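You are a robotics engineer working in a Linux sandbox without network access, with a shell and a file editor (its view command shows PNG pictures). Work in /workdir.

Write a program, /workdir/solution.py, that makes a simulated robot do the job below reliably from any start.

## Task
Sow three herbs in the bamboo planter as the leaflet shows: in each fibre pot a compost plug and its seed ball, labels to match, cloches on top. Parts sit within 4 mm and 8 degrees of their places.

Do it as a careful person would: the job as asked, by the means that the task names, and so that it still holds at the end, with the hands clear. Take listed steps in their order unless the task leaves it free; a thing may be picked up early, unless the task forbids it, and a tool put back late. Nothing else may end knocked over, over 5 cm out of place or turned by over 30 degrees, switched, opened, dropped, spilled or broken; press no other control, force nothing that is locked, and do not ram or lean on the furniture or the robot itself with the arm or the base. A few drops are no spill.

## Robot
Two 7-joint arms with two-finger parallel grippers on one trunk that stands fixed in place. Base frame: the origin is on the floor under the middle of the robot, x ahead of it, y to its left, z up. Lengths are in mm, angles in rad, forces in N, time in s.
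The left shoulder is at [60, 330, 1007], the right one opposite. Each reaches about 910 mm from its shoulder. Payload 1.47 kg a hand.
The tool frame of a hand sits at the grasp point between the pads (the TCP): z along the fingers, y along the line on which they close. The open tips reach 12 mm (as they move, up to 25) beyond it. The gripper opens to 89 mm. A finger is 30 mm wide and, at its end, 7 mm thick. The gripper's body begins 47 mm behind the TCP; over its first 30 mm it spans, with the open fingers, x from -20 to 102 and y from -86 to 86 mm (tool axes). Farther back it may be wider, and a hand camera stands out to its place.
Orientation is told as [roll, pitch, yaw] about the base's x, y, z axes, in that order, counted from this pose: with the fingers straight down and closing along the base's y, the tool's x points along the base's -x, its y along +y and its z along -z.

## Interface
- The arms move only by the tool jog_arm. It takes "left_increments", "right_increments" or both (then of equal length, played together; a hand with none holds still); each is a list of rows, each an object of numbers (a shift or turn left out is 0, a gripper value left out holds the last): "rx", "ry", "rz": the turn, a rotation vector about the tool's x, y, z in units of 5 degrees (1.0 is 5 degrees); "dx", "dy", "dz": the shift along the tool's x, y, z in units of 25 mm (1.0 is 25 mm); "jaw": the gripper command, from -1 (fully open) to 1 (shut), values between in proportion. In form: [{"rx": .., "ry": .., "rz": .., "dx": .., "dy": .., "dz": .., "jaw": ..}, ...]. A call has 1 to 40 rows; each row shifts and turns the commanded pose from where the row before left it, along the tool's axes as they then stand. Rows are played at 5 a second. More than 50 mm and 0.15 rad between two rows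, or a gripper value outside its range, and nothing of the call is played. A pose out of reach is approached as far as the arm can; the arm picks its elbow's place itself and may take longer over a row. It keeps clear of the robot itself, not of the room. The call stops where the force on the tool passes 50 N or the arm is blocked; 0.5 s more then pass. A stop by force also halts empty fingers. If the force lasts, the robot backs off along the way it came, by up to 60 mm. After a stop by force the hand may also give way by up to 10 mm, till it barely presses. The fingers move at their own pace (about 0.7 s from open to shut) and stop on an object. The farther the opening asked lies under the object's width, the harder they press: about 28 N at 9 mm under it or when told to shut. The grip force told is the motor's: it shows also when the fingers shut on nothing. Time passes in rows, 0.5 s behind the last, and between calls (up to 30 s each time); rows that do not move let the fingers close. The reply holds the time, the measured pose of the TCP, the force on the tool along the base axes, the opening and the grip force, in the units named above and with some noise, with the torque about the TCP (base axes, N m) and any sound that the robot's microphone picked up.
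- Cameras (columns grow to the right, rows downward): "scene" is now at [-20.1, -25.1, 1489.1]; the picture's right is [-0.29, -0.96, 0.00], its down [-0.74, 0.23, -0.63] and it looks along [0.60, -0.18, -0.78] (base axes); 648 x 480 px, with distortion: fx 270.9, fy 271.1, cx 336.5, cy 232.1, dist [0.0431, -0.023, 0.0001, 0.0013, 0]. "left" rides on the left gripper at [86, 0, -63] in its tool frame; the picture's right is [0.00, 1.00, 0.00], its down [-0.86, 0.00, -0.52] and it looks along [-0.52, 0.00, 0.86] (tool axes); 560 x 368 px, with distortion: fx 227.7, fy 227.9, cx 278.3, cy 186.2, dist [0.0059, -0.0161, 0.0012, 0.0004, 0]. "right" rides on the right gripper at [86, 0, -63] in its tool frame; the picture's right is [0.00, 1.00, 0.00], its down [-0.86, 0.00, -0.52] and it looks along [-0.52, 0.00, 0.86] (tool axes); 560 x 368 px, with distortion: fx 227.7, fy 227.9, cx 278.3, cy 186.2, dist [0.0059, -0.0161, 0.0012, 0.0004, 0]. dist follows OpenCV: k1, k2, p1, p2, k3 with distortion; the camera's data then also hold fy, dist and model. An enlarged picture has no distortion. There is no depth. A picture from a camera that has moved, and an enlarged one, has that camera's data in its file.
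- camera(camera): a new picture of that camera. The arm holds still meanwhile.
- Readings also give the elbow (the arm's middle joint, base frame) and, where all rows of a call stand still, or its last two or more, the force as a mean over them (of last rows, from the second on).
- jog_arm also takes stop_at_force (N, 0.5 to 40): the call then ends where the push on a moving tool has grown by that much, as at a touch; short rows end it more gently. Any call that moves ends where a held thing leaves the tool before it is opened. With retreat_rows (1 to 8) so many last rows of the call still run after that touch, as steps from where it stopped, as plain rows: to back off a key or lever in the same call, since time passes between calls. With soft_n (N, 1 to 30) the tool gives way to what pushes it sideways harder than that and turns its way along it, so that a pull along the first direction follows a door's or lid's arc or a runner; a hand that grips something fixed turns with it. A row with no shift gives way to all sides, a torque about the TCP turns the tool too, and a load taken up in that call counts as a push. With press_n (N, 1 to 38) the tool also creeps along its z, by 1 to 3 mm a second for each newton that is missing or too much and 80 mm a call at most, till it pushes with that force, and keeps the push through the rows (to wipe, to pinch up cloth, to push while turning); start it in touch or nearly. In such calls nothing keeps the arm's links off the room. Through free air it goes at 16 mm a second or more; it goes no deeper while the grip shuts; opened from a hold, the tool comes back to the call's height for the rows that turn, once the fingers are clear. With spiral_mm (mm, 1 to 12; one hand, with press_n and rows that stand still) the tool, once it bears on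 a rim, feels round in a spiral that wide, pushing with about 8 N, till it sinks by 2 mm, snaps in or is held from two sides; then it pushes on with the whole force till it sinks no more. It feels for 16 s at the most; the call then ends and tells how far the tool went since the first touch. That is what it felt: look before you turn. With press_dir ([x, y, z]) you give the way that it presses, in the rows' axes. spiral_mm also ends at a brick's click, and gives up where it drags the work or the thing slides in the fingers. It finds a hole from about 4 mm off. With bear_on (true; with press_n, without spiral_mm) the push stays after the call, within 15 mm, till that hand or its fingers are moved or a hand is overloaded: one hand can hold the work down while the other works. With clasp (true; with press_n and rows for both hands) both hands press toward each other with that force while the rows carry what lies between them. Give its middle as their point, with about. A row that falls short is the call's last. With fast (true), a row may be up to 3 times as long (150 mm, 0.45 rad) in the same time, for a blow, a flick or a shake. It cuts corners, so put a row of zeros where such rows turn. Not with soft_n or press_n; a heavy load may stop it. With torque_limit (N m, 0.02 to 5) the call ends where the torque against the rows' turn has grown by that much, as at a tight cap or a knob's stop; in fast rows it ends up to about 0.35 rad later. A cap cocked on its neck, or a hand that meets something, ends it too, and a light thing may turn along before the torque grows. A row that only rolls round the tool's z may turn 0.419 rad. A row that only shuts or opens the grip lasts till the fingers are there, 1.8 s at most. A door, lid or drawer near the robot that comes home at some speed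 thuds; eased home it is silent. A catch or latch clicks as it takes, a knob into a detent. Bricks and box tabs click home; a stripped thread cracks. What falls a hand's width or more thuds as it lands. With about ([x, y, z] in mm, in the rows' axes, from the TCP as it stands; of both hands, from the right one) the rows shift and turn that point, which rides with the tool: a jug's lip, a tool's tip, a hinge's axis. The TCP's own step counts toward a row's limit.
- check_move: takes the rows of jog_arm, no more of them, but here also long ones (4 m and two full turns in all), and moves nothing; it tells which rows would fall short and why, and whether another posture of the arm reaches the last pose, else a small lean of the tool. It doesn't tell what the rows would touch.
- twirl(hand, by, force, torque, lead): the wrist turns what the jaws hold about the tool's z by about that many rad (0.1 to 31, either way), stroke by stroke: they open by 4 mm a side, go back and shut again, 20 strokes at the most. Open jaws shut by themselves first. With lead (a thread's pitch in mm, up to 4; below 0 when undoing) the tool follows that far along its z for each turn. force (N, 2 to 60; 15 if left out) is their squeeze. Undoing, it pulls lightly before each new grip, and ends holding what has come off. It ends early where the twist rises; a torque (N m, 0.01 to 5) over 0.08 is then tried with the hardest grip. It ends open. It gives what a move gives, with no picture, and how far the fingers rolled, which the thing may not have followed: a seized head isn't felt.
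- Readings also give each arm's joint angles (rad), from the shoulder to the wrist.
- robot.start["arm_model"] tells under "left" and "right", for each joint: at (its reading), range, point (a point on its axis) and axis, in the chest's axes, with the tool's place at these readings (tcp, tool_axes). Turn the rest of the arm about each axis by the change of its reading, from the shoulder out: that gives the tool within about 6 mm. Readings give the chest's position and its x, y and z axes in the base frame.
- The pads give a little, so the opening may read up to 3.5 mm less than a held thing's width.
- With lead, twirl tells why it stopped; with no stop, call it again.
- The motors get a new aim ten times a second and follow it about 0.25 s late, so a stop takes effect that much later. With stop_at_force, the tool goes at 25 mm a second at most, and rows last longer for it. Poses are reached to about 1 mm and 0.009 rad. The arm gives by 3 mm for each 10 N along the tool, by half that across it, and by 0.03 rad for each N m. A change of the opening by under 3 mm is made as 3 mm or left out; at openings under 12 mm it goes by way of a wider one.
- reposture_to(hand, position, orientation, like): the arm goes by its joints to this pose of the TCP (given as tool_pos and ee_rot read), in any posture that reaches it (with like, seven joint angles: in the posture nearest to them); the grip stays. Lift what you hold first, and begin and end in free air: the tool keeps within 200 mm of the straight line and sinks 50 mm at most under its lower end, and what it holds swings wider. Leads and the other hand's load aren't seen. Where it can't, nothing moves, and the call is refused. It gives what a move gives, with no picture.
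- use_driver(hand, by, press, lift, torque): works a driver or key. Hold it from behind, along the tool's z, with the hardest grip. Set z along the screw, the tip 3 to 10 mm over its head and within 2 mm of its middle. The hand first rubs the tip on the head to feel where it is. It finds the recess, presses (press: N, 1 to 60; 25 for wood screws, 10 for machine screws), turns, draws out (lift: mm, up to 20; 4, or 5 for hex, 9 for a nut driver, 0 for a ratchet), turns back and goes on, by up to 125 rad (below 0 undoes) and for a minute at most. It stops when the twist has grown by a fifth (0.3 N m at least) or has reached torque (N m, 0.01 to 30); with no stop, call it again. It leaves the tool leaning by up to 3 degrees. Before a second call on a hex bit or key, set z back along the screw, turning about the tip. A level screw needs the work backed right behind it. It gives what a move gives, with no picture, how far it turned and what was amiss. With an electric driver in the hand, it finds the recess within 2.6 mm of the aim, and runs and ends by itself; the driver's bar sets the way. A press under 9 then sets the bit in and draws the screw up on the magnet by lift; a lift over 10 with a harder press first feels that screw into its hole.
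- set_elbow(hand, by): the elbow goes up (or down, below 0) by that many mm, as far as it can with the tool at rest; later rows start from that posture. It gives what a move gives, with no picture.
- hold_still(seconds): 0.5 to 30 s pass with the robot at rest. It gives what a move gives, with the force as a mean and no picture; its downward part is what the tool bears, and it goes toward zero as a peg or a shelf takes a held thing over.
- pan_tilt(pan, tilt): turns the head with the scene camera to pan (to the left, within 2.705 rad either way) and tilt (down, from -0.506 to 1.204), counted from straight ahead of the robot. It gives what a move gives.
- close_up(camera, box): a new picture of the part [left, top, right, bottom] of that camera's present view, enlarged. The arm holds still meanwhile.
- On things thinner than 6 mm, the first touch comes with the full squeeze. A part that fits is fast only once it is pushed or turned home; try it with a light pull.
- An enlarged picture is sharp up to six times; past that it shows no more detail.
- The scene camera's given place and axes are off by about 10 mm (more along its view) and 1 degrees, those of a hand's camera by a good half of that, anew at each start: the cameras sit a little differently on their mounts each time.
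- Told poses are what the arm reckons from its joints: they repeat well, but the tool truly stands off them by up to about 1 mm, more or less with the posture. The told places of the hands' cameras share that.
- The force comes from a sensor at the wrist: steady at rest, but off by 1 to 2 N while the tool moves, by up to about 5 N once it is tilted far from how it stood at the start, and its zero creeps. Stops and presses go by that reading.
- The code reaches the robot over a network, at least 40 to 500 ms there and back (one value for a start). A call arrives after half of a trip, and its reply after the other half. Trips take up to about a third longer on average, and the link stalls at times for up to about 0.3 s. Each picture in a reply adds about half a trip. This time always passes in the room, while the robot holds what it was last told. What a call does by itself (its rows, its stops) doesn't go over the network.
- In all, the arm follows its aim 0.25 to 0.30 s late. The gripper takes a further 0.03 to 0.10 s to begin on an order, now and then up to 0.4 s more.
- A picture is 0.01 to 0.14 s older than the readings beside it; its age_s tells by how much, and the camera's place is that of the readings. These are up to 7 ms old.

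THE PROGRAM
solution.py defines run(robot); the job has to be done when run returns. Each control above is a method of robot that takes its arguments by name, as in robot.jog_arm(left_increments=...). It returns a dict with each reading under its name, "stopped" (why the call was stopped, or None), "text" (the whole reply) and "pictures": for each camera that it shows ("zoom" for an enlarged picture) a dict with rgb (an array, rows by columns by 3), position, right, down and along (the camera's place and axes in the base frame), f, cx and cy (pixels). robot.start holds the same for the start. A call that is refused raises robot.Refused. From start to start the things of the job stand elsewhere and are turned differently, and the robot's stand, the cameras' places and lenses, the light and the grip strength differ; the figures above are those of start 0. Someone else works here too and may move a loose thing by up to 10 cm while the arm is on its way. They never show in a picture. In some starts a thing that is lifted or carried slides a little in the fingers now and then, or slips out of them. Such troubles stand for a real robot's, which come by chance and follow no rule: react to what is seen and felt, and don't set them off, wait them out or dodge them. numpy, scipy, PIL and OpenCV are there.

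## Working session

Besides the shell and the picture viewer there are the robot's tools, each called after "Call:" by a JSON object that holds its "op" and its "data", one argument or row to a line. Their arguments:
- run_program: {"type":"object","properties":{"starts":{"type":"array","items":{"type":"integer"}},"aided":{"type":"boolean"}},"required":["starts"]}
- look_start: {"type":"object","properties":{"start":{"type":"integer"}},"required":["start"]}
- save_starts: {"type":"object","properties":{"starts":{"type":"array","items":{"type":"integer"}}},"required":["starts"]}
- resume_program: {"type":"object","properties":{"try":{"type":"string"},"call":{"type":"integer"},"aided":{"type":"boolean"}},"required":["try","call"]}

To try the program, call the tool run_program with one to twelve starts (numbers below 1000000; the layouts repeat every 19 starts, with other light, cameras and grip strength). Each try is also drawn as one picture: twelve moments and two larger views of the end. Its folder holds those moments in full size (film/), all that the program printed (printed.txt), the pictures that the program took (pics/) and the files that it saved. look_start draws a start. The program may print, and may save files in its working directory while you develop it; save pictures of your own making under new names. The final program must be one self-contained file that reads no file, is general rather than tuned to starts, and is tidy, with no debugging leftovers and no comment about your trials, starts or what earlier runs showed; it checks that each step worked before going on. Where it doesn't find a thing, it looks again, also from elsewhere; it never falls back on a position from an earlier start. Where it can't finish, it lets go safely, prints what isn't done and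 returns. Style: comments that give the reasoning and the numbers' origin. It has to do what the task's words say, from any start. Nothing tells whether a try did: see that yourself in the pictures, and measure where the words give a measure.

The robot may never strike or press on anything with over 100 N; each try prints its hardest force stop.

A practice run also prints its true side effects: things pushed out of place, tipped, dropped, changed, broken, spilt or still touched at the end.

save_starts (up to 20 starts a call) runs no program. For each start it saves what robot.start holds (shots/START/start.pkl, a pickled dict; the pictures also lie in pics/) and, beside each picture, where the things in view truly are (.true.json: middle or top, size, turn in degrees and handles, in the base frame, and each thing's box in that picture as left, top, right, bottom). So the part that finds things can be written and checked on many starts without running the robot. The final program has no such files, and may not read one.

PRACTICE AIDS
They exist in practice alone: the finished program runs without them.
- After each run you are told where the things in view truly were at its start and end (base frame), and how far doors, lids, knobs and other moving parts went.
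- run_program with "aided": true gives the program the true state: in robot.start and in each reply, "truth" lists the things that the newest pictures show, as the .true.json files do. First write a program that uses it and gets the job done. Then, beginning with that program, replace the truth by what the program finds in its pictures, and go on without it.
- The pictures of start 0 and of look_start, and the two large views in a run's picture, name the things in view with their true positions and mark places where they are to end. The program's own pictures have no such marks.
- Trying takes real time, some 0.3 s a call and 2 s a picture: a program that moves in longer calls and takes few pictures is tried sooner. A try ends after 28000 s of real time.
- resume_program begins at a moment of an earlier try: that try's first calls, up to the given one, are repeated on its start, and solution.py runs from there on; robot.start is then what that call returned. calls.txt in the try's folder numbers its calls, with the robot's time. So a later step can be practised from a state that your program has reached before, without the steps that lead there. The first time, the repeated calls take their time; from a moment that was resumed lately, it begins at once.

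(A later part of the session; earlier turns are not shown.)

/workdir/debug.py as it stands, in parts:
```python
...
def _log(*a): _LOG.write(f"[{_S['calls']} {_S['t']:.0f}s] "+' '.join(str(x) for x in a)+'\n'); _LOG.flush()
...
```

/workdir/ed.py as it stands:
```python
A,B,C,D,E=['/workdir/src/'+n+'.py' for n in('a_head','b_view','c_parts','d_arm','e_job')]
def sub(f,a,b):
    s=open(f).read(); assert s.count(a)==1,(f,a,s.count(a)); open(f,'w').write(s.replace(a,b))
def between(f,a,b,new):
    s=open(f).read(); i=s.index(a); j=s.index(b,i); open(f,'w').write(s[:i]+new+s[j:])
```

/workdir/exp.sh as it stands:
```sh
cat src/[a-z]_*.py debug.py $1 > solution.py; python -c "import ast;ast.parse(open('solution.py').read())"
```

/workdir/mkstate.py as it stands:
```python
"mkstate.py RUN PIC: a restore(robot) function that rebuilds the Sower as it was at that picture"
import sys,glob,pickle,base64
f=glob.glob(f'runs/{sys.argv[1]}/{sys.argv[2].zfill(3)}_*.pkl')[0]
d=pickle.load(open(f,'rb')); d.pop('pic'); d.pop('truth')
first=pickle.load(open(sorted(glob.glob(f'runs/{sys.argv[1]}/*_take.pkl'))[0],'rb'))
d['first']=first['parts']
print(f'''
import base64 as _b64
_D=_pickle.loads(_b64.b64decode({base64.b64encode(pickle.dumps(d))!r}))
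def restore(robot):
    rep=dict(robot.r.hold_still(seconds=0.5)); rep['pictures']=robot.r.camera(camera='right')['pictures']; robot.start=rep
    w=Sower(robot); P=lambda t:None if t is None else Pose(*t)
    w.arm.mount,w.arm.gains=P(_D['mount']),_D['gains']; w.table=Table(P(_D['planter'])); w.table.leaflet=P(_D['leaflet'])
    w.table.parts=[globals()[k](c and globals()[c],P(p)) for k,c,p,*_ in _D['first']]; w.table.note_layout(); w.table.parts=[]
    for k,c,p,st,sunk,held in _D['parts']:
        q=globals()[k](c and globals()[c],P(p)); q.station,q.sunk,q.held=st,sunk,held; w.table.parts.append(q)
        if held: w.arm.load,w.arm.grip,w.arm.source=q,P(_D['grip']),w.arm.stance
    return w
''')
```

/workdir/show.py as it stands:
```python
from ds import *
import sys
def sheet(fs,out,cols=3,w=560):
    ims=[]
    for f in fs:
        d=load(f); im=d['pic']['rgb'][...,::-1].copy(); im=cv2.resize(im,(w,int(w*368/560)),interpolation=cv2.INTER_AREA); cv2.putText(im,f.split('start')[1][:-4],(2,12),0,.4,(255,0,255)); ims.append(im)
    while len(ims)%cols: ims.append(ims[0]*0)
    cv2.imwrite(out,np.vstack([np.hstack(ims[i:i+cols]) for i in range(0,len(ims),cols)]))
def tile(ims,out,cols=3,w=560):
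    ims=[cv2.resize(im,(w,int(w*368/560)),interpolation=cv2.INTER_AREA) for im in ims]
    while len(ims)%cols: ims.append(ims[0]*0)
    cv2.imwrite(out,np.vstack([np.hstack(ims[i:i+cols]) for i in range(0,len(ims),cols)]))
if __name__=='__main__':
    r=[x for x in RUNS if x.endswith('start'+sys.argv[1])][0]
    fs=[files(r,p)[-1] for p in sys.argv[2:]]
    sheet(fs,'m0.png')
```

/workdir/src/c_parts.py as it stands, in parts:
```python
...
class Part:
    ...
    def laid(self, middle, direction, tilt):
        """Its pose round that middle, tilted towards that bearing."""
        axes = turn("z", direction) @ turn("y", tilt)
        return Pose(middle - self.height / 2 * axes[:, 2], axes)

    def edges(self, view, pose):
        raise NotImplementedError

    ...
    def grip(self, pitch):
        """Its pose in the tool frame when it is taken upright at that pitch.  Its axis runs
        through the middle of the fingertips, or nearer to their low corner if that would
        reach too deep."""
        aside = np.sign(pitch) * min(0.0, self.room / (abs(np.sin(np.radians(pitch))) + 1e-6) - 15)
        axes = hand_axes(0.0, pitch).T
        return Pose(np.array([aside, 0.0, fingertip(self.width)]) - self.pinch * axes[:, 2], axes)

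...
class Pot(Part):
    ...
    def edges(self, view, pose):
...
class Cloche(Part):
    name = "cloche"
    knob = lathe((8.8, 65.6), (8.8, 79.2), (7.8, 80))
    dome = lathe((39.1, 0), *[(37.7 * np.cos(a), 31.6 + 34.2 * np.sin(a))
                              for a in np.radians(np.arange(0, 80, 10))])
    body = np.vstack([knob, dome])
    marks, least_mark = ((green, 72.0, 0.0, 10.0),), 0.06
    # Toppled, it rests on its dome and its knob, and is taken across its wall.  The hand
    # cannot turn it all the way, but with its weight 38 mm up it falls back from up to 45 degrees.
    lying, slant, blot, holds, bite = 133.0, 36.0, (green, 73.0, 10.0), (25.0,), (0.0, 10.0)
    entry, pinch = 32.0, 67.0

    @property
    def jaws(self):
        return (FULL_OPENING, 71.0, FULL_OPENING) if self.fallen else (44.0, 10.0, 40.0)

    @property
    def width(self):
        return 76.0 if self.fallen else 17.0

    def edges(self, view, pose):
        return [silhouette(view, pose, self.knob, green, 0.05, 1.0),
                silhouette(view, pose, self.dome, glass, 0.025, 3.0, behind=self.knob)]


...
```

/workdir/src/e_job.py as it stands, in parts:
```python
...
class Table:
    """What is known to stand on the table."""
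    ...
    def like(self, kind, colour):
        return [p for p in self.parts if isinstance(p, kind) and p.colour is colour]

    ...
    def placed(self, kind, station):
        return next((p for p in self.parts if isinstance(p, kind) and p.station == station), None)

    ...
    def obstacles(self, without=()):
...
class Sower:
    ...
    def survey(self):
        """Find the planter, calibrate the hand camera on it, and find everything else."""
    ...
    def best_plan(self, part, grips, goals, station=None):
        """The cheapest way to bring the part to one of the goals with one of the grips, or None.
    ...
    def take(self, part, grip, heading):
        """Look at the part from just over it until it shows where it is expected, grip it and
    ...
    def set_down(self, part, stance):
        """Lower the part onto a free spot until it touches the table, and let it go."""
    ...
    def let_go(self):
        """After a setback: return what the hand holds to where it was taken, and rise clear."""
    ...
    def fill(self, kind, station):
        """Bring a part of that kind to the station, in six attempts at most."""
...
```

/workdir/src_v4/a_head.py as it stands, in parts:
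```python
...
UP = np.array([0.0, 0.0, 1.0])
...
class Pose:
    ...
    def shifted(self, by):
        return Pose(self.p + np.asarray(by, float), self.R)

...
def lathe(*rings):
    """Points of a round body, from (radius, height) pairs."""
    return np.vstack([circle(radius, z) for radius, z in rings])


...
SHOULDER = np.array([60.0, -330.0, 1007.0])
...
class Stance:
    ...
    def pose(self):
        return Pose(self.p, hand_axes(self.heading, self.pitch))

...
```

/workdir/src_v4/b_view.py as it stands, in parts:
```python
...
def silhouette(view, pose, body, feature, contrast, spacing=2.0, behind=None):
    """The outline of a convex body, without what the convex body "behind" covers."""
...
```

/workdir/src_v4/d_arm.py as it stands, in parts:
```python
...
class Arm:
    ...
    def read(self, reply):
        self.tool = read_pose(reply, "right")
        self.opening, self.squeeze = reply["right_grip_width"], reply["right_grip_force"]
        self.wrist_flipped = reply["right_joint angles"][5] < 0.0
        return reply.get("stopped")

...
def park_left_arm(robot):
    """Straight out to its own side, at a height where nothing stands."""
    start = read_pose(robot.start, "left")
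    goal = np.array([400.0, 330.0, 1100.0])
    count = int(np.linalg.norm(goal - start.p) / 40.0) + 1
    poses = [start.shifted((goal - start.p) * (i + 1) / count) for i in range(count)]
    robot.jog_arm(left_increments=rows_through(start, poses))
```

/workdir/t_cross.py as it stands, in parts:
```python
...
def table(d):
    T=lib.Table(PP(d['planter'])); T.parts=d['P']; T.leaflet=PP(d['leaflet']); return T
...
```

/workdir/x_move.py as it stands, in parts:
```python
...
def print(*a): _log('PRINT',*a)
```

Call:
{"op": "run_program", "data": {
  "starts": [1,2,3,5],
  "aided": true
}}

```text
start 1: the program ran to its end; ended at 182 s after 88 calls; force stops 0; side effects: none; picture: runs/048_start1/film.png
truly, at the start (base frame, mm): bamboo planter middle [675.0, -230.0, 757.0], turned -47.0 degrees; fibre pot middle [362.0, -131.0, 769.0], turned -35.0 degrees; compost plug middle [315.0, -64.0, 761.0], turned -23.0 degrees; red seed ball middle [555.0, -277.0, 761.0], turned -31.0 degrees; red basil label middle [649.0, -365.0, 794.0], turned -45.0 degrees; clear cloche middle [747.0, -478.0, 780.0], turned -50.0 degrees; fibre pot middle [450.0, -68.0, 769.0], turned -31.0 degrees; compost plug middle [389.0, -17.0, 761.0], turned -42.0 degrees; yellow seed ball middle [470.0, -225.0, 761.0], turned -31.0 degrees; yellow dill label middle [684.0, -401.0, 794.0], turned -45.0 degrees; clear cloche middle [818.0, -401.0, 780.0], turned -51.0 degrees; fibre pot middle [550.0, -27.0, 769.0], turned -31.0 degrees; compost plug middle [479.0, 78.0, 761.0], turned -43.0 degrees; blue seed ball middle [512.0, -251.0, 761.0], turned -31.0 degrees; blue parsley label middle [614.0, -330.0, 794.0], turned -45.0 degrees; clear cloche middle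 [842.0, -550.0, 780.0], turned -50.0 degrees
truly, at the end (base frame, mm): bamboo planter middle [675.0, -230.0, 757.0], turned -47.0 degrees; fibre pot middle [362.0, -131.0, 769.0], turned -35.0 degrees; compost plug middle [315.0, -64.0, 761.0], turned -23.0 degrees; red seed ball middle [555.0, -277.0, 761.0], turned -31.0 degrees; red basil label middle [649.0, -365.0, 794.0], turned -45.0 degrees; clear cloche middle [607.0, -173.0, 814.0], turned -60.0 degrees; fibre pot middle [450.0, -68.0, 769.0], turned -31.0 degrees; compost plug middle [389.0, -17.0, 761.0], turned -42.0 degrees; yellow seed ball middle [470.0, -225.0, 761.0], turned -31.0 degrees; yellow dill label middle [684.0, -401.0, 794.0], turned -45.0 degrees; clear cloche middle [666.0, -237.0, 814.0], turned -65.0 degrees; fibre pot middle [550.0, -27.0, 769.0], turned -31.0 degrees; compost plug middle [479.0, 78.0, 761.0], turned -43.0 degrees; blue seed ball middle [512.0, -251.0, 761.0], turned -31.0 degrees; blue parsley label middle [614.0, -330.0, 794.0], turned -45.0 degrees; clear cloche middle [726.0, -303.0, 814.0], turned -80.0 degrees
placed [True, True, True]

start 2: the program ran to its end; ended at 173 s after 87 calls; force stops 0; side effects: none; picture: runs/048_start2/film.png
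truly, at the start (base frame, mm): bamboo planter middle [650.0, -238.0, 757.0], turned -51.0 degrees; fibre pot middle [393.0, -155.0, 769.0], turned -65.0 degrees; compost plug middle [311.0, -63.0, 761.0], turned -13.0 degrees; red seed ball middle [531.0, -322.0, 761.0], turned -44.0 degrees; red basil label middle [626.0, -399.0, 794.0], turned -52.0 degrees; clear cloche middle [736.0, -513.0, 780.0], turned -48.0 degrees; fibre pot middle [475.0, -97.0, 769.0], turned -37.0 degrees; compost plug middle [407.0, -55.0, 761.0], turned -38.0 degrees; yellow seed ball middle [459.0, -253.0, 761.0], turned -44.0 degrees; yellow dill label middle [657.0, -438.0, 794.0], turned -52.0 degrees; clear cloche middle [848.0, -357.0, 780.0], turned -48.0 degrees; fibre pot middle [542.0, -25.0, 769.0], turned -34.0 degrees; compost plug middle [487.0, 55.0, 761.0], turned -9.0 degrees; blue seed ball middle [495.0, -288.0, 761.0], turned -44.0 degrees; blue parsley label middle [595.0, -360.0, 794.0], turned -52.0 degrees; clear cloche middle [867.0, -540.0, 780.0], turned -28.0 degrees
truly, at the end (base frame, mm): bamboo planter middle [650.0, -238.0, 757.0], turned -51.0 degrees; fibre pot middle [393.0, -155.0, 769.0], turned -65.0 degrees; compost plug middle [311.0, -63.0, 761.0], turned -13.0 degrees; red seed ball middle [531.0, -322.0, 761.0], turned -44.0 degrees; red basil label middle [626.0, -399.0, 794.0], turned -52.0 degrees; clear cloche middle [642.0, -245.0, 814.0], turned -63.0 degrees; fibre pot middle [475.0, -97.0, 769.0], turned -37.0 degrees; compost plug middle [407.0, -55.0, 761.0], turned -38.0 degrees; yellow seed ball middle [459.0, -253.0, 761.0], turned -44.0 degrees; yellow dill label middle [657.0, -438.0, 794.0], turned -52.0 degrees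; clear cloche middle [586.0, -177.0, 814.0], turned -134.0 degrees; fibre pot middle [542.0, -25.0, 769.0], turned -34.0 degrees; compost plug middle [487.0, 55.0, 761.0], turned -9.0 degrees; blue seed ball middle [495.0, -288.0, 761.0], turned -44.0 degrees; blue parsley label middle [595.0, -360.0, 794.0], turned -52.0 degrees; clear cloche middle [698.0, -313.0, 814.0], turned -42.0 degrees
placed [True, True, True]

start 3: the program crashed; ended at 56 s after 22 calls; force stops 0; side effects: none; picture: runs/048_start3/film.png
truly, at the start (base frame, mm): bamboo planter middle [659.0, -210.0, 757.0], turned -38.0 degrees; fibre pot middle [410.0, -175.0, 769.0], turned -47.0 degrees; compost plug middle [315.0, -103.0, 761.0], turned -37.0 degrees; red seed ball middle [547.0, -287.0, 761.0], turned -28.0 degrees; red basil label middle [650.0, -374.0, 794.0], turned -42.0 degrees; clear cloche middle [742.0, -470.0, 780.0], turned -43.0 degrees; fibre pot middle [481.0, -95.0, 769.0], turned -35.0 degrees; compost plug middle [379.0, -71.0, 761.0], turned -55.0 degrees; yellow seed ball middle [459.0, -239.0, 761.0], turned -28.0 degrees; yellow dill label middle [687.0, -407.0, 794.0], turned -42.0 degrees; clear cloche middle [803.0, -366.0, 780.0], turned -19.0 degrees; fibre pot middle [565.0, 23.0, 769.0], turned -71.0 degrees; compost plug middle [448.0, 67.0, 761.0], turned -58.0 degrees; blue seed ball middle [503.0, -263.0, 761.0], turned -28.0 degrees; blue parsley label middle [613.0, -340.0, 794.0], turned -42.0 degrees; clear cloche middle [895.0, -510.0, 780.0], turned -22.0 degrees
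truly, at the end (base frame, mm): bamboo planter middle [659.0, -210.0, 757.0], turned -38.0 degrees; fibre pot middle [410.0, -175.0, 769.0], turned -47.0 degrees; compost plug middle [315.0, -103.0, 761.0], turned -37.0 degrees; red seed ball middle [547.0, -287.0, 761.0], turned -28.0 degrees; red basil label middle [650.0, -374.0, 794.0], turned -42.0 degrees; clear cloche middle [742.0, -470.0, 780.0], turned -43.0 degrees; fibre pot middle [481.0, -95.0, 769.0], turned -35.0 degrees; compost plug middle [379.0, -71.0, 761.0], turned -55.0 degrees; yellow seed ball middle [459.0, -239.0, 761.0], turned -28.0 degrees; yellow dill label middle [687.0, -407.0, 794.0], turned -42.0 degrees; clear cloche middle [838.0, -443.0, 780.0], turned -20.0 degrees; fibre pot middle [565.0, 23.0, 769.0], turned -71.0 degrees; compost plug middle [448.0, 67.0, 761.0], turned -58.0 degrees; blue seed ball middle [503.0, -263.0, 761.0], turned -28.0 degrees; blue parsley label middle [613.0, -340.0, 794.0], turned -42.0 degrees; clear cloche middle [895.0, -510.0, 780.0], turned -22.0 degrees
Traceback (most recent call last):
  File "solution.py", line 1820, in run
    try: _run(_R(robot))
         ~~~~^^^^^^^^^^^
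  File "solution.py", line 1831, in _exp
    plan=w.plan(part,1); w.take(part,plan.grip,plan.take.heading)
                         ~~~~~~^^^^^^^^^^^^^^^^^^^^^^^^^^^^^^^^^^
  File "solution.py", line 1783, in g
    try: r=f(self,*a,**k); post(self,r,*a,**k)
           ~^^^^^^^^^^^^^
  File "solution.py", line 1494, in take
    raise Setback(f"the {part} is not where it was")
<run_path>.Setback: the cloche is not where it was

start 5: the program ran to its end; ended at 64 s after 25 calls; force stops 0; side effects: sow cloche is still touched; picture: runs/048_start5/film.png
truly, at the start (base frame, mm): bamboo planter middle [661.0, -236.0, 757.0], turned -56.0 degrees; fibre pot middle [401.0, -163.0, 769.0], turned -74.0 degrees; compost plug middle [332.0, -100.0, 761.0], turned -69.0 degrees; red seed ball middle [523.0, -323.0, 761.0], turned -45.0 degrees; red basil label middle [626.0, -393.0, 794.0], turned -48.0 degrees; clear cloche middle [746.0, -492.0, 780.0], turned -47.0 degrees; fibre pot middle [492.0, -119.0, 769.0], turned -37.0 degrees; compost plug middle [376.0, -37.0, 761.0], turned -45.0 degrees; yellow seed ball middle [452.0, -252.0, 761.0], turned -45.0 degrees; yellow dill label middle [659.0, -430.0, 794.0], turned -48.0 degrees; clear cloche middle [855.0, -355.0, 780.0], turned -39.0 degrees; fibre pot middle [604.0, 12.0, 769.0], turned -55.0 degrees; compost plug middle [519.0, 75.0, 761.0], turned -23.0 degrees; blue seed ball middle [487.0, -287.0, 761.0], turned -45.0 degrees; blue parsley label middle [592.0, -356.0, 794.0], turned -48.0 degrees; clear cloche middle [837.0, -564.0, 780.0], turned -51.0 degrees
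truly, at the end (base frame, mm): bamboo planter middle [661.0, -236.0, 757.0], turned -56.0 degrees; fibre pot middle [401.0, -163.0, 769.0], turned -74.0 degrees; compost plug middle [332.0, -100.0, 761.0], turned -69.0 degrees; red seed ball middle [523.0, -323.0, 761.0], turned -45.0 degrees; red basil label middle [626.0, -393.0, 794.0], turned -48.0 degrees; clear cloche middle [746.0, -492.0, 780.0], turned -47.0 degrees; fibre pot middle [492.0, -119.0, 769.0], turned -37.0 degrees; compost plug middle [376.0, -37.0, 761.0], turned -45.0 degrees; yellow seed ball middle [452.0, -252.0, 761.0], turned -45.0 degrees; yellow dill label middle [659.0, -430.0, 794.0], turned -48.0 degrees; clear cloche middle [855.0, -355.0, 814.0], turned -39.0 degrees; fibre pot middle [604.0, 12.0, 769.0], turned -55.0 degrees; compost plug middle [519.0, 75.0, 761.0], turned -23.0 degrees; blue seed ball middle [487.0, -287.0, 761.0], turned -45.0 degrees; blue parsley label middle [592.0, -356.0, 794.0], turned -48.0 degrees; clear cloche middle [837.0, -564.0, 780.0], turned -51.0 degrees
set-up there is no free way
```

```bash
cd /workdir && python sm.py 048; grep -h "PRINT true" runs/048*/log.txt | cut -c1-200
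```

```text
start1 n 15 cloche:1.2/2 centre 0 notdone 0
      30:SAB | 31:true [([747.0, -478.0, 780.0], 0), ([908.0, -398 | 36:Cloche [ 907 -396  738] 0 | 88:placed [True, True, True]
start2 n 15 cloche:1.8/1 centre 0 notdone 0
      31:SAB | 32:true [([736.0, -513.0, 780.0], 0), ([818.0, -402 | 37:Cloche [ 817 -401  738 ] 0 | 87:placed [True, True, True]
start3 n 15  centre 0 notdone 0
      CRASH
start5 n 15  centre 0 notdone 0
      25:set-up there is no free way
[31 78s] PRINT true [([747.0, -478.0, 780.0], 0), ([908.0, -398.0, 780.0], 0), ([842.0, -550.0, 780.0], 0)]
[32 73s] PRINT true [([736.0, -513.0, 780.0], 0), ([818.0, -402.0, 780.0], 0), ([867.0, -540.0, 780.0], 0)]
```

```bash
cd /workdir && cat > x_top.py <<'EOF'

# dev only: lay one cloche over at a random place, then let the program deal with it
import random as _rnd
def _exp(robot):
    rng=_rnd.Random(_SEED+int(robot.start['right_tool_pos'][0]*10))
    w=Sower(robot); park_left_arm(robot); w.survey(); arm,table=w.arm,w.table
    w.fill(Cloche,1)
    for trial in range(_N):
        part=table.placed(Cloche,1)
        if not part: break
        part.station=None; part.sunk=0
        pts=table.obstacles([part]); plan=None
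        while not plan:
            p=table.planter([rng.uniform(150,330),rng.uniform(-100,160),0]); p[2]=table.z
            if np.linalg.norm((pts-p)[:,:2],axis=1).min()<65 or np.linalg.norm((p-SHOULDER)[:2])>800: continue
            g=part.laid(p,rng.uniform(0,360),58.); g=g.shifted((table.z-g(part.body)[:,2].min())*UP)
            plan=w.best_plan(part,[part.grip(q) for q in range(-25,40,5)],[g])
        try:
            w.take(part,plan.grip,plan.take.heading); w.set_down(part,plan.put)
        except Setback as e:
            print('set-up',e); w.let_go()
        robot.hold_still(seconds=3); table.parts.remove(part); w.let_go()
        _log('SABOTAGE',arm.tool.p)
        robot.camera(camera='scene')
        _log('TRUE',[(np.round(t['centre']).tolist(),round(t['tilt'])) for t in _S['truth'] if 'cloche' in t['name'] and t['tilt']>3])
        others=[q for q in table.like(Cloche,None)]
        Table.candidates=lambda s,k,st,_c=_CAND:[q for q in _c(s,k,st) if q not in others]
        w.fill(Cloche,1)
        _log('PRINT placed',bool(table.placed(Cloche,1)))
_CAND=Table.candidates
_run=_exp
EOF
(echo "_SEED=2;_N=6"; cat x_top.py) > x_tmp.py; sh exp.sh x_tmp.py
```

```text
(no output)
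```

Call:
{"op": "run_program", "data": {
  "starts": [1,4],
  "aided": true
}}

```text
start 1: the program ran to its end; ended at 144 s after 60 calls; force stops 0; side effects: none; picture: runs/049_start1/film.png
truly, at the start (base frame, mm): bamboo planter middle [675.0, -230.0, 757.0], turned -47.0 degrees; fibre pot middle [362.0, -131.0, 769.0], turned -35.0 degrees; compost plug middle [315.0, -64.0, 761.0], turned -23.0 degrees; red seed ball middle [555.0, -277.0, 761.0], turned -31.0 degrees; red basil label middle [649.0, -365.0, 794.0], turned -45.0 degrees; clear cloche middle [747.0, -478.0, 780.0], turned -50.0 degrees; fibre pot middle [450.0, -68.0, 769.0], turned -31.0 degrees; compost plug middle [389.0, -17.0, 761.0], turned -42.0 degrees; yellow seed ball middle [470.0, -225.0, 761.0], turned -31.0 degrees; yellow dill label middle [684.0, -401.0, 794.0], turned -45.0 degrees; clear cloche middle [818.0, -401.0, 780.0], turned -51.0 degrees; fibre pot middle [550.0, -27.0, 769.0], turned -31.0 degrees; compost plug middle [479.0, 78.0, 761.0], turned -43.0 degrees; blue seed ball middle [512.0, -251.0, 761.0], turned -31.0 degrees; blue parsley label middle [614.0, -330.0, 794.0], turned -45.0 degrees; clear cloche middle [842.0, -550.0, 780.0], turned -50.0 degrees
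truly, at the end (base frame, mm): bamboo planter middle [675.0, -230.0, 757.0], turned -47.0 degrees; fibre pot middle [362.0, -131.0, 769.0], turned -35.0 degrees; compost plug middle [315.0, -64.0, 761.0], turned -23.0 degrees; red seed ball middle [555.0, -277.0, 761.0], turned -31.0 degrees; red basil label middle [649.0, -365.0, 794.0], turned -45.0 degrees; clear cloche middle [747.0, -478.0, 780.0], turned -50.0 degrees; fibre pot middle [450.0, -68.0, 769.0], turned -31.0 degrees; compost plug middle [389.0, -17.0, 761.0], turned -42.0 degrees; yellow seed ball middle [470.0, -225.0, 761.0], turned -31.0 degrees; yellow dill label middle [684.0, -401.0, 794.0], turned -45.0 degrees; clear cloche middle [813.0, -400.0, 772.0], turned 49.0 degrees; fibre pot middle [550.0, -27.0, 769.0], turned -31.0 degrees; compost plug middle [479.0, 78.0, 761.0], turned -43.0 degrees; blue seed ball middle [512.0, -251.0, 761.0], turned -31.0 degrees; blue parsley label middle [614.0, -330.0, 794.0], turned -45.0 degrees; clear cloche middle [842.0, -550.0, 780.0], turned -50.0 degrees
The hand finds no cloche that it can get at.

start 4: the program ran to its end; ended at 120 s after 57 calls; force stops 0; side effects: none; picture: runs/049_start4/film.png
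truly, at the start (base frame, mm): bamboo planter middle [662.0, -196.0, 757.0], turned -45.0 degrees; fibre pot middle [392.0, -155.0, 769.0], turned -44.0 degrees; compost plug middle [321.0, -102.0, 761.0], turned -60.0 degrees; red seed ball middle [542.0, -341.0, 761.0], turned -47.0 degrees; red basil label middle [646.0, -406.0, 794.0], turned -64.0 degrees; clear cloche middle [766.0, -523.0, 780.0], turned -59.0 degrees; fibre pot middle [452.0, -85.0, 769.0], turned -40.0 degrees; compost plug middle [369.0, -44.0, 761.0], turned -66.0 degrees; yellow seed ball middle [474.0, -267.0, 761.0], turned -47.0 degrees; yellow dill label middle [668.0, -451.0, 794.0], turned -64.0 degrees; clear cloche middle [822.0, -352.0, 780.0], turned -57.0 degrees; fibre pot middle [558.0, 35.0, 769.0], turned -52.0 degrees; compost plug middle [464.0, 52.0, 761.0], turned -30.0 degrees; blue seed ball middle [508.0, -304.0, 761.0], turned -47.0 degrees; blue parsley label middle [624.0, -361.0, 794.0], turned -64.0 degrees; clear cloche middle [855.0, -473.0, 780.0], turned -42.0 degrees
truly, at the end (base frame, mm): bamboo planter middle [662.0, -196.0, 757.0], turned -45.0 degrees; fibre pot middle [392.0, -155.0, 769.0], turned -44.0 degrees; compost plug middle [321.0, -102.0, 761.0], turned -60.0 degrees; red seed ball middle [542.0, -341.0, 761.0], turned -47.0 degrees; red basil label middle [646.0, -406.0, 794.0], turned -64.0 degrees; clear cloche middle [766.0, -523.0, 780.0], turned -59.0 degrees; fibre pot middle [452.0, -85.0, 769.0], turned -40.0 degrees; compost plug middle [369.0, -44.0, 761.0], turned -66.0 degrees; yellow seed ball middle [474.0, -267.0, 761.0], turned -47.0 degrees; yellow dill label middle [668.0, -451.0, 794.0], turned -64.0 degrees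; clear cloche middle [752.0, -362.0, 772.0], turned -160.0 degrees; fibre pot middle [558.0, 35.0, 769.0], turned -52.0 degrees; compost plug middle [464.0, 52.0, 761.0], turned -30.0 degrees; blue seed ball middle [508.0, -304.0, 761.0], turned -47.0 degrees; blue parsley label middle [624.0, -361.0, 794.0], turned -64.0 degrees; clear cloche middle [855.0, -473.0, 780.0], turned -42.0 degrees
The hand finds no cloche that it can get at.
```

```bash
cd /workdir && grep -h "TRUE\|PLAN\|PRINT\|STRAY True\|reply" runs/049*/log.txt | cut -c1-200
```

```text
[18 37s] PLAN cloche 1 [ 819. -400.  739.] Cloche tilt 0 take 150 20 put 135 20 [ 668. -238.  868.] True
[42 102s]    reply ["stopped in row 11 (right hand): the force on the tool changed by as much as was asked; the commanded pose now lies on the row's line, as far along as the tool g"] [785.6, -420.5, 
[47 110s] TRUE [([813.0, -400.0, 772.0], 131)]
[60 144s] STRAY True cloche Cloche [ 840.25 -384.61  799.33] 133 None | est-true [1.43 1.64 0.05] tilt 131
[60 144s] PLAN cloche 1 [ 840. -385.  799.] Cloche tilt 133 none
[60 144s] PRINT The hand finds no cloche that it can get at.
[60 144s] PRINT placed False
[18 32s] PLAN cloche 1 [ 823. -352.  738.] Cloche tilt 0 take 165 20 put 135 20 [ 656. -206.  866.] True
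[42 94s]    reply ["stopped in row 12 (right hand): the force on the tool changed by as much as was asked; the commanded pose now lies on the row's line, as far along as the tool g"] [757.8, -346.2, 8
[47 103s] TRUE [([752.0, -362.0, 772.0], 133)]
[57 120s] STRAY True cloche Cloche [ 781.57 -372.2   798.23] 133 None | est-true [ 1.58 -1.69 -1.05] tilt 133
[57 120s] PLAN cloche 1 [ 782. -372.  798.] Cloche tilt 133 none
[57 120s] PRINT The hand finds no cloche that it can get at.
[57 120s] PRINT placed False
```

```bash
cd /workdir && sed -i 's/    w=Sower(robot); park_left_arm(robot); w.survey(); arm,table=w.arm,w.table/    w=restore(robot); arm,table=w.arm,w.table\n    for q in table.like(Cloche,None): q.station=min(range(3),key=lambda i:table.miss(q,i))/; /^    w.fill(Cloche,1)/d' x_top.py
for r in 63 64 65 66; do ls runs/043_start$r/*.pkl | tail -1; tail -1 runs/043_start$r/calls.txt; done
(python mkstate.py 043_start63 $(ls runs/043_start63/*.pkl | tail -1 | sed 's/.*\///; s/_.*//'); echo "_SEED=2;_N=6"; cat x_top.py) > x_tmp.py; sh exp.sh x_tmp.py
```

```text
runs/043_start63/068_Cloche2_inspect.pkl
275 516.6 s jog_arm
runs/043_start64/079_Cloche2_inspect.pkl
311 565.8 s jog_arm
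runs/043_start65/067_Cloche2_inspect.pkl
270 461.6 s jog_arm
runs/043_start66/062_Cloche2_inspect.pkl
265 460.6 s jog_arm
```

Call:
{"op": "resume_program", "data": {
  "try": "043_start63",
  "call": 275,
  "aided": true
}}

```text
start 63: the program ran to its end; ended at 589 s after 30 calls; force stops 0; side effects: none; picture: runs/050_start63/film.png
truly, at the start (base frame, mm): bamboo planter middle [642.0, -233.0, 757.0], turned -33.0 degrees; fibre pot middle [408.0, -159.0, 769.0], turned -52.0 degrees; compost plug middle [311.0, -74.0, 761.0], turned -54.0 degrees; red seed ball middle [523.0, -292.0, 761.0], turned -43.0 degrees; red basil label middle [611.0, -388.0, 794.0], turned -47.0 degrees; clear cloche middle [761.0, -519.0, 780.0], turned -35.0 degrees; fibre pot middle [469.0, -92.0, 769.0], turned -43.0 degrees; compost plug middle [375.0, -39.0, 761.0], turned -60.0 degrees; yellow seed ball middle [450.0, -224.0, 761.0], turned -43.0 degrees; yellow dill label middle [644.0, -425.0, 794.0], turned -47.0 degrees; clear cloche middle [900.0, -318.0, 780.0], turned -34.0 degrees; fibre pot middle [526.0, -19.0, 769.0], turned -56.0 degrees; compost plug middle [444.0, 28.0, 761.0], turned -14.0 degrees; blue seed ball middle [486.0, -258.0, 761.0], turned -43.0 degrees; blue parsley label middle [577.0, -351.0, 794.0], turned -47.0 degrees; clear cloche middle [893.0, -490.0, 780.0], turned -41.0 degrees
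truly, at the end (base frame, mm): bamboo planter middle [642.0, -233.0, 757.0], turned -33.0 degrees; fibre pot middle [636.0, -241.0, 777.0], turned -51.0 degrees; compost plug middle [562.0, -193.0, 772.0], turned -53.0 degrees; red seed ball middle [562.0, -194.0, 791.0], turned 2.0 degrees; red basil label middle [593.0, -146.0, 794.0], turned -33.0 degrees; clear cloche middle [826.0, -367.0, 772.0], turned 117.0 degrees; fibre pot middle [711.0, -291.0, 777.0], turned -74.0 degrees; compost plug middle [636.0, -242.0, 772.0], turned -61.0 degrees; yellow seed ball middle [636.0, -243.0, 791.0], turned -43.0 degrees; yellow dill label middle [667.0, -193.0, 794.0], turned -33.0 degrees; clear cloche middle [563.0, -195.0, 814.0], turned -46.0 degrees; fibre pot middle [563.0, -194.0, 777.0], turned -55.0 degrees; compost plug middle [712.0, -290.0, 772.0], turned -16.0 degrees; blue seed ball middle [710.0, -289.0, 791.0], turned -73.0 degrees; blue parsley label middle [740.0, -243.0, 794.0], turned -33.0 degrees; clear cloche middle [709.0, -289.0, 814.0], turned -59.0 degrees
The hand finds no cloche that it can get at.
```

```bash
cd /workdir && grep -h "TRUE\|PLAN\|PRINT\|STRAY True\|reply" runs/050*/log.txt | cut -c1-170
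```

```text
[10 544s]    reply ["stopped in row 12 (right hand): the force on the tool changed by as much as was asked; the commanded pose now lies on the row's line, as far along as
[15 553s] TRUE [([826.0, -367.0, 772.0], 133)]
[28 589s] STRAY True cloche Cloche [ 835.94 -339.52  798.29] 133 None | est-true [ 1.12 -0.41 -0.99] tilt 133
[28 589s] PLAN cloche 1 [ 836. -340.  798.] Cloche tilt 133 none
[28 589s] PRINT The hand finds no cloche that it can get at.
[28 589s] PRINT placed False
```

```bash
cd /workdir && python - <<'EOF'
s=open('x_top.py').read()
s=s.replace("p=table.planter([rng.uniform(150,330),rng.uniform(-100,160),0])","p=table.planter([rng.uniform(-330,330),rng.uniform(-100,160),0])")
s=s.replace(">800: continue",">670: continue")
open('x_top.py','w').write(s)
EOF
(python mkstate.py 043_start63 68; echo "_SEED=3;_N=6"; cat x_top.py) > x_tmp.py; sh exp.sh x_tmp.py
```

```text
(no output)
```

Call:
{"op": "resume_program", "data": {
  "try": "043_start63",
  "call": 275,
  "aided": true
}}

```text
start 63: the program ran to its end; ended at 785 s after 104 calls; force stops 0; side effects: none; picture: runs/051_start63/film.png
truly, at the start (base frame, mm): bamboo planter middle [642.0, -233.0, 757.0], turned -33.0 degrees; fibre pot middle [408.0, -159.0, 769.0], turned -52.0 degrees; compost plug middle [311.0, -74.0, 761.0], turned -54.0 degrees; red seed ball middle [523.0, -292.0, 761.0], turned -43.0 degrees; red basil label middle [611.0, -388.0, 794.0], turned -47.0 degrees; clear cloche middle [761.0, -519.0, 780.0], turned -35.0 degrees; fibre pot middle [469.0, -92.0, 769.0], turned -43.0 degrees; compost plug middle [375.0, -39.0, 761.0], turned -60.0 degrees; yellow seed ball middle [450.0, -224.0, 761.0], turned -43.0 degrees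; yellow dill label middle [644.0, -425.0, 794.0], turned -47.0 degrees; clear cloche middle [900.0, -318.0, 780.0], turned -34.0 degrees; fibre pot middle [526.0, -19.0, 769.0], turned -56.0 degrees; compost plug middle [444.0, 28.0, 761.0], turned -14.0 degrees; blue seed ball middle [486.0, -258.0, 761.0], turned -43.0 degrees; blue parsley label middle [577.0, -351.0, 794.0], turned -47.0 degrees; clear cloche middle [893.0, -490.0, 780.0], turned -41.0 degrees
truly, at the end (base frame, mm): bamboo planter middle [642.0, -233.0, 757.0], turned -33.0 degrees; fibre pot middle [636.0, -241.0, 777.0], turned -51.0 degrees; compost plug middle [562.0, -193.0, 772.0], turned -53.0 degrees; red seed ball middle [562.0, -194.0, 791.0], turned 2.0 degrees; red basil label middle [593.0, -146.0, 794.0], turned -33.0 degrees; clear cloche middle [316.0, -72.0, 772.0], turned -73.0 degrees; fibre pot middle [711.0, -291.0, 777.0], turned -74.0 degrees; compost plug middle [636.0, -242.0, 772.0], turned -61.0 degrees; yellow seed ball middle [636.0, -243.0, 791.0], turned -43.0 degrees; yellow dill label middle [667.0, -193.0, 794.0], turned -33.0 degrees; clear cloche middle [563.0, -195.0, 814.0], turned -46.0 degrees; fibre pot middle [563.0, -194.0, 777.0], turned -55.0 degrees; compost plug middle [712.0, -290.0, 772.0], turned -16.0 degrees; blue parsley label middle [740.0, -243.0, 794.0], turned -33.0 degrees; clear cloche middle [709.0, -289.0, 814.0], turned -59.0 degrees; seed ball board middle [486.0, -260.0, 747.0], turned -43.0 degrees
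Station 2: the cloche is not where it was.
Station 2: the cloche is not where it was.
Station 2: the cloche is not where it was.
Station 2: the cloche is not where it was.
Station 2: the cloche is not where it was.
```

```bash
cd /workdir && grep -h "TRUE\|PLAN\|PRINT\|STRAY True\|heard" runs/051*/log.txt | cut -c1-170
```

```text
[15 556s] TRUE [([480.0, -123.0, 772.0], 133)]
[20 567s] STRAY True cloche Cloche [ 453.89 -136.35  798.29] 133 None | est-true [-0.19  0.19 -0.99] tilt 133
[20 567s] PLAN cloche 1 [ 454. -136.  798.] Cloche tilt 133 take 208 2 put 136 2 [303. -66. 788.] False
[35 607s] PLAN cloche 1 [291. -54. 798.] Cloche tilt 133 take 135 -37 put 136 60 [300. -64. 784.] False
[39 614s] PRINT Station 2: the cloche is not where it was.
[49 637s] STRAY True cloche Cloche [298.39 -49.2  798.29] 133 None | est-true [ 0.57 -0.13 -0.99] tilt 131
[49 637s] PLAN cloche 1 [298. -49. 798.] Cloche tilt 133 take 128 -37 put 136 60 [300. -64. 784.] False
[54 656s] PRINT Station 2: the cloche is not where it was.
[65 680s] STRAY True cloche Cloche [298.41 -49.32 798.29] 133 None | est-true [ 0.51 -0.3  -0.99] tilt 131
[65 680s] PLAN cloche 1 [298. -49. 798.] Cloche tilt 133 take 128 -37 put 136 60 [300. -64. 784.] False
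[72 703s] PRINT Station 2: the cloche is not where it was.
[82 725s] STRAY True cloche Cloche [298.62 -49.03 798.29] 133 None | est-true [ 0.75  0.02 -0.99] tilt 131
[82 725s] PLAN cloche 1 [299. -49. 798.] Cloche tilt 133 take 128 -37 put 136 60 [300. -64. 784.] False
[87 743s] PRINT Station 2: the cloche is not where it was.
[95 762s] STRAY True cloche Cloche [298.73 -48.97 798.29] 133 None | est-true [ 0.72 -0.04 -0.99] tilt 131
[95 762s] PLAN cloche 1 [299. -49. 798.] Cloche tilt 133 take 128 -37 put 136 60 [300. -64. 784.] False
[101 783s] PRINT Station 2: the cloche is not where it was.
[102 785s] PRINT placed False
```

```bash
cd /workdir && grep -h "fit" runs/051*/log.txt | cut -c1-150 | sed -n 1,16p; ls runs/051_start63/*.pkl | sed 's/.*\///' | tr '\n' ' '; cat lib.py | head -5
```

```text
[4 526s]   fit 1 cloche m 0.76 seen 0.90 d [ 0.65 -0.11  0.06] tilt 0.7 | est-true [-0.34  0.45 -2.04] tilt 0
[25 585s]   fit 6 cloche m 0.64 seen 1.00 d [-0.75 -1.17 -0.74] tilt 132.7 | est-true [-1.15 -0.68 -1.59] tilt 133
[27 587s]   fit 7 cloche m 0.64 seen 1.00 d [ 0.02 -0.18 -0.01] tilt 132.5 | est-true [-1.15 -0.81 -1.5 ] tilt 133
[39 614s]   fit 9 cloche m 0.55 seen 0.88 d [ 1.77  7.59 -1.03] tilt 130.7 | est-true [-0.57 -0.09 -0.83] tilt 131
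[54 656s]   fit 15 cloche m 0.58 seen 0.93 d [-1.73 -0.57 -0.48] tilt 131.5 | est-true [-0.62 -0.13 -0.67] tilt 131
[70 701s]   fit 21 cloche m 0.61 seen 0.92 d [-2.16 -0.41 -0.75] tilt 131.3 | est-true [-0.82  0.07 -0.85] tilt 131
[72 703s]   fit 22 cloche m 0.59 seen 0.90 d [-0.16  0.07 -0.09] tilt 130.8 | est-true [-0.69  0.1  -0.68] tilt 131
[87 743s]   fit 28 cloche m 0.59 seen 0.92 d [-1.6  -0.85 -0.22] tilt 131.9 | est-true [-0.56 -0.11 -0.63] tilt 131
[100 783s]   fit 33 cloche m 0.62 seen 0.92 d [-1.52 -0.86  0.06] tilt 131.9 | est-true [-0.48 -0.17 -0.35] tilt 131
[101 783s]   fit 34 cloche m 0.57 seen 0.89 d [-0.49 -0.05 -0.44] tilt 131.3 | est-true [-0.62 -0.08 -0.47] tilt 131
001_Cloche_take.pkl 002_.pkl 003_search.pkl 004_search.pkl 005_Cloche_take.pkl 006_Cloche_take.pkl 007_Cloche_take.pkl 008_Cloche_take.pkl 009_Cloche_take.pkl 010_.pkl 011_.pkl 012_search.pkl 013_search.pkl 014_Cloche_take.pkl 015_Cloche_take.pkl 016_.pkl 017_.pkl 018_search.pkl 019_search.pkl 020_Cloche_take.pkl 021_Cloche_take.pkl 022_Cloche_take.pkl 023_.pkl 024_.pkl 025_search.pkl 026_search.pkl 027_Cloche_take.pkl 028_Cloche_take.pkl 029_.pkl 030_search.pkl 031_search.pkl 032_Cloche_take.pkl 033_Cloche_take.pkl 034_Cloche_take.pkl """Sow three herbs in the bamboo planter, in the leaflet's order: pots, compost plugs,
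seed balls, labels, cloches.

The right arm does the work and the left one is parked.  The head camera gives a first
survey.  The hand camera, calibrated on the planter, measures each part just before it is
```

```bash
cd /workdir && cat src/[a-z]_*.py > lib.py && python dl.py 051_start63 7 14 15 22
```

```text
(no output)
```

View /workdir/m0.png

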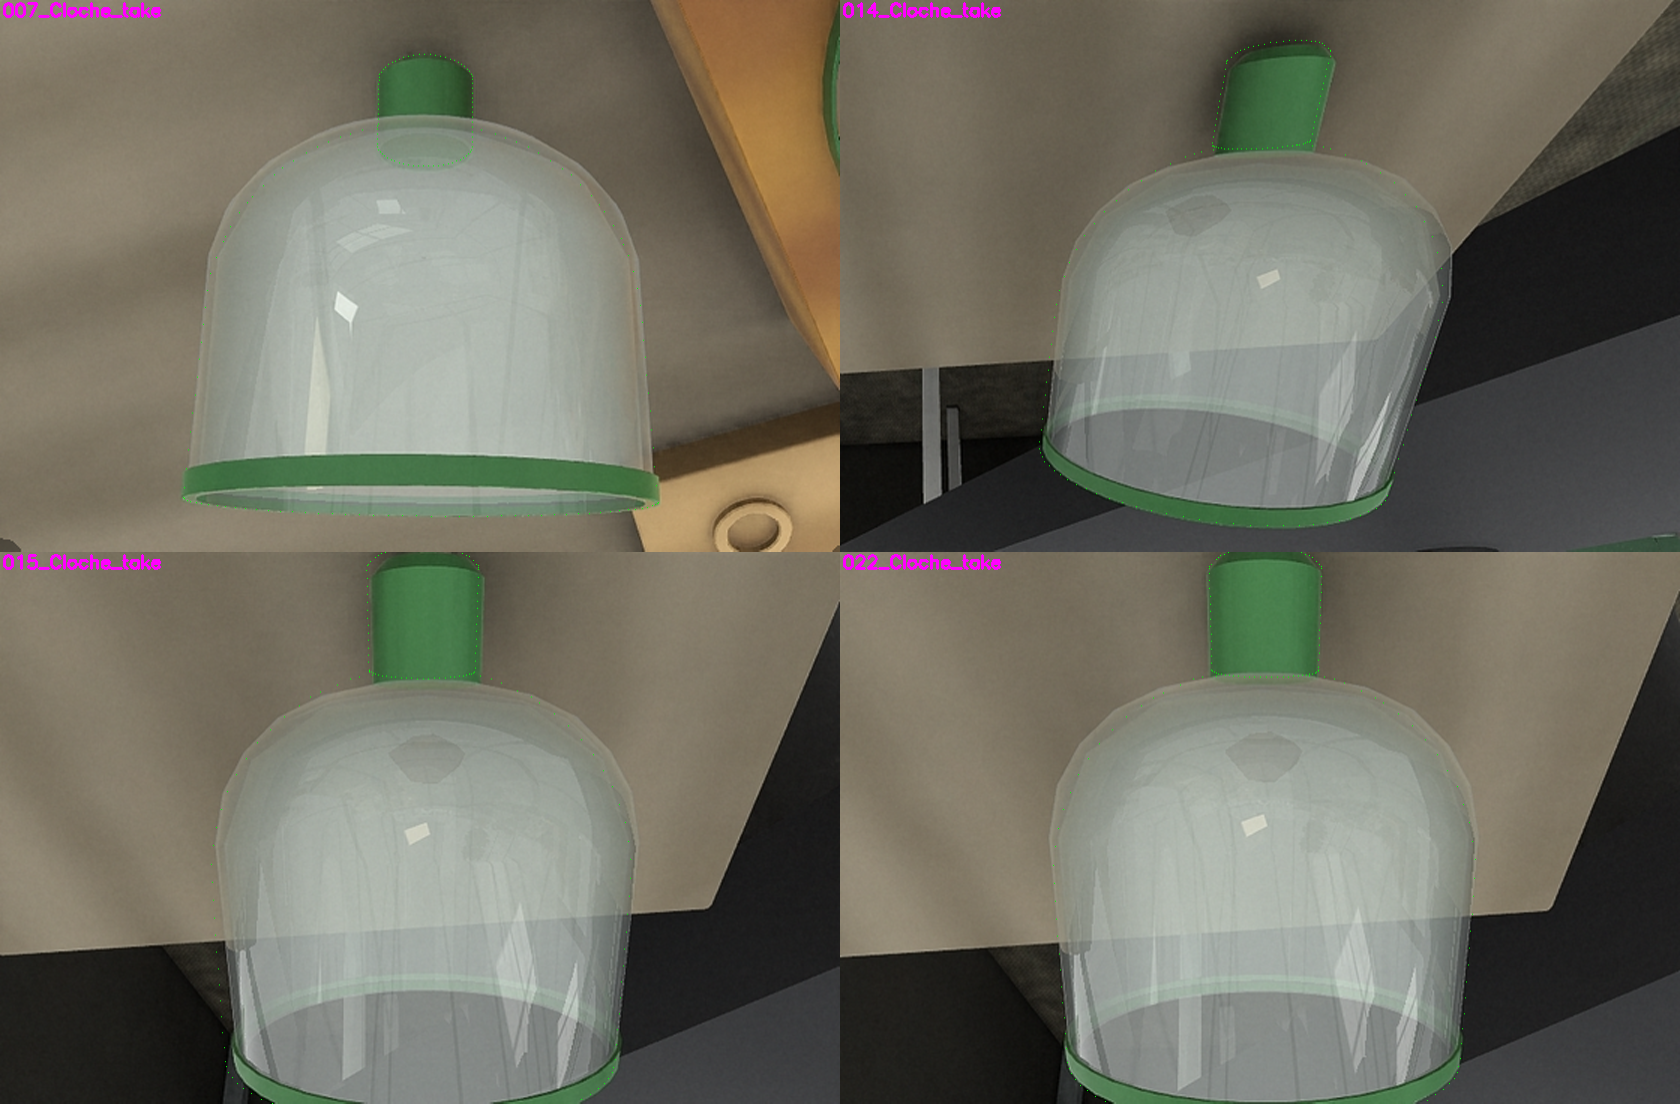

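```bash
cd /workdir && python - <<'EOF'
from ed import *
sub(C,'''        return [silhouette(view, pose, self.knob, green, 0.05, 1.0),
                silhouette(view, pose, self.dome, glass, 0.025, 3.0, behind=self.knob)]
''','''        edges = [silhouette(view, pose, self.knob, green, 0.05, 1.0),
                 silhouette(view, pose, self.dome, glass, 0.025, 3.0, behind=self.knob)]
        if pose.tilt > 90.0:  # the green ring round its mouth then stands clear of the table
            edges.append(silhouette(view, pose, self.ring, green, 0.03))
        return edges
''')
sub(C,'''    body = np.vstack([knob, dome])
''','''    ring = lathe((39.1, 0), (39.1, 4.5))
    body = np.vstack([knob, dome])
''')
EOF
(python mkstate.py 043_start63 68; echo "_SEED=3;_N=6"; cat x_top.py) > x_tmp.py; sh exp.sh x_tmp.py
```

```text
(no output)
```

Call:
{"op": "resume_program", "data": {
  "try": "043_start63",
  "call": 275,
  "aided": true
}}

```text
start 63: the program ran to its end; ended at 813 s after 105 calls; force stops 0; side effects: none; picture: runs/052_start63/film.png
truly, at the start (base frame, mm): bamboo planter middle [642.0, -233.0, 757.0], turned -33.0 degrees; fibre pot middle [408.0, -159.0, 769.0], turned -52.0 degrees; compost plug middle [311.0, -74.0, 761.0], turned -54.0 degrees; red seed ball middle [523.0, -292.0, 761.0], turned -43.0 degrees; red basil label middle [611.0, -388.0, 794.0], turned -47.0 degrees; clear cloche middle [761.0, -519.0, 780.0], turned -35.0 degrees; fibre pot middle [469.0, -92.0, 769.0], turned -43.0 degrees; compost plug middle [375.0, -39.0, 761.0], turned -60.0 degrees; yellow seed ball middle [450.0, -224.0, 761.0], turned -43.0 degrees; yellow dill label middle [644.0, -425.0, 794.0], turned -47.0 degrees;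 clear cloche middle [900.0, -318.0, 780.0], turned -34.0 degrees; fibre pot middle [526.0, -19.0, 769.0], turned -56.0 degrees; compost plug middle [444.0, 28.0, 761.0], turned -14.0 degrees; blue seed ball middle [486.0, -258.0, 761.0], turned -43.0 degrees; blue parsley label middle [577.0, -351.0, 794.0], turned -47.0 degrees; clear cloche middle [893.0, -490.0, 780.0], turned -41.0 degrees
truly, at the end (base frame, mm): bamboo planter middle [642.0, -233.0, 757.0], turned -33.0 degrees; fibre pot middle [636.0, -241.0, 777.0], turned -51.0 degrees; compost plug middle [562.0, -193.0, 772.0], turned -53.0 degrees; red seed ball middle [562.0, -194.0, 791.0], turned 2.0 degrees; red basil label middle [593.0, -146.0, 794.0], turned -33.0 degrees; clear cloche middle [475.0, -96.0, 772.0], turned 36.0 degrees; fibre pot middle [711.0, -291.0, 777.0], turned -74.0 degrees; compost plug middle [636.0, -242.0, 772.0], turned -61.0 degrees; yellow seed ball middle [636.0, -243.0, 791.0], turned -43.0 degrees; yellow dill label middle [667.0, -193.0, 794.0], turned -33.0 degrees; clear cloche middle [563.0, -195.0, 814.0], turned -46.0 degrees; fibre pot middle [563.0, -194.0, 777.0], turned -55.0 degrees; compost plug middle [712.0, -290.0, 772.0], turned -16.0 degrees; blue parsley label middle [740.0, -243.0, 794.0], turned -33.0 degrees; clear cloche middle [709.0, -289.0, 814.0], turned -59.0 degrees; seed ball board middle [486.0, -260.0, 747.0], turned -43.0 degrees
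Station 2: the cloche is not where it was.
Station 2: the cloche is not where it was.
Station 2: the cloche is not where it was.
Station 2: the cloche is not where it was.
Station 2: the cloche is not where it was.
Station 2: the cloche is not where it was.
```

```bash
cd /workdir && grep -h "TRUE\|PLAN\|PRINT\|heard" runs/052*/log.txt | cut -c1-130;  grep -h "fit.*tilt 13" runs/052*/log.txt | awk '{printf "%s ",$7}'
```

```text
[15 556s] TRUE [([475.0, -96.0, 772.0], 131)]
[20 567s] PLAN cloche 1 [ 445. -103.  798.] Cloche tilt 133 take 194 -34 put 136 63 [300. -64. 784.] False
[25 585s] PRINT Station 2: the cloche is not where it was.
[35 609s] PLAN cloche 1 [ 446. -103.  798.] Cloche tilt 133 take 194 -34 put 136 63 [300. -64. 784.] False
[40 629s] PRINT Station 2: the cloche is not where it was.
[50 653s] PLAN cloche 1 [ 446. -103.  798.] Cloche tilt 133 take 194 -34 put 136 63 [300. -64. 784.] False
[55 675s] PRINT Station 2: the cloche is not where it was.
[65 700s] PLAN cloche 1 [ 446. -103.  798.] Cloche tilt 133 take 194 -34 put 136 63 [300. -64. 784.] False
[70 719s] PRINT Station 2: the cloche is not where it was.
[81 744s] PLAN cloche 1 [ 446. -102.  798.] Cloche tilt 133 take 194 -34 put 136 63 [300. -64. 784.] False
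[86 764s] PRINT Station 2: the cloche is not where it was.
[97 790s] PLAN cloche 1 [ 446. -103.  798.] Cloche tilt 133 take 194 -34 put 136 63 [300. -64. 784.] False
[102 811s] PRINT Station 2: the cloche is not where it was.
[103 813s] PRINT placed False
0.56 0.58 0.59 0.58 0.58 0.58 
```

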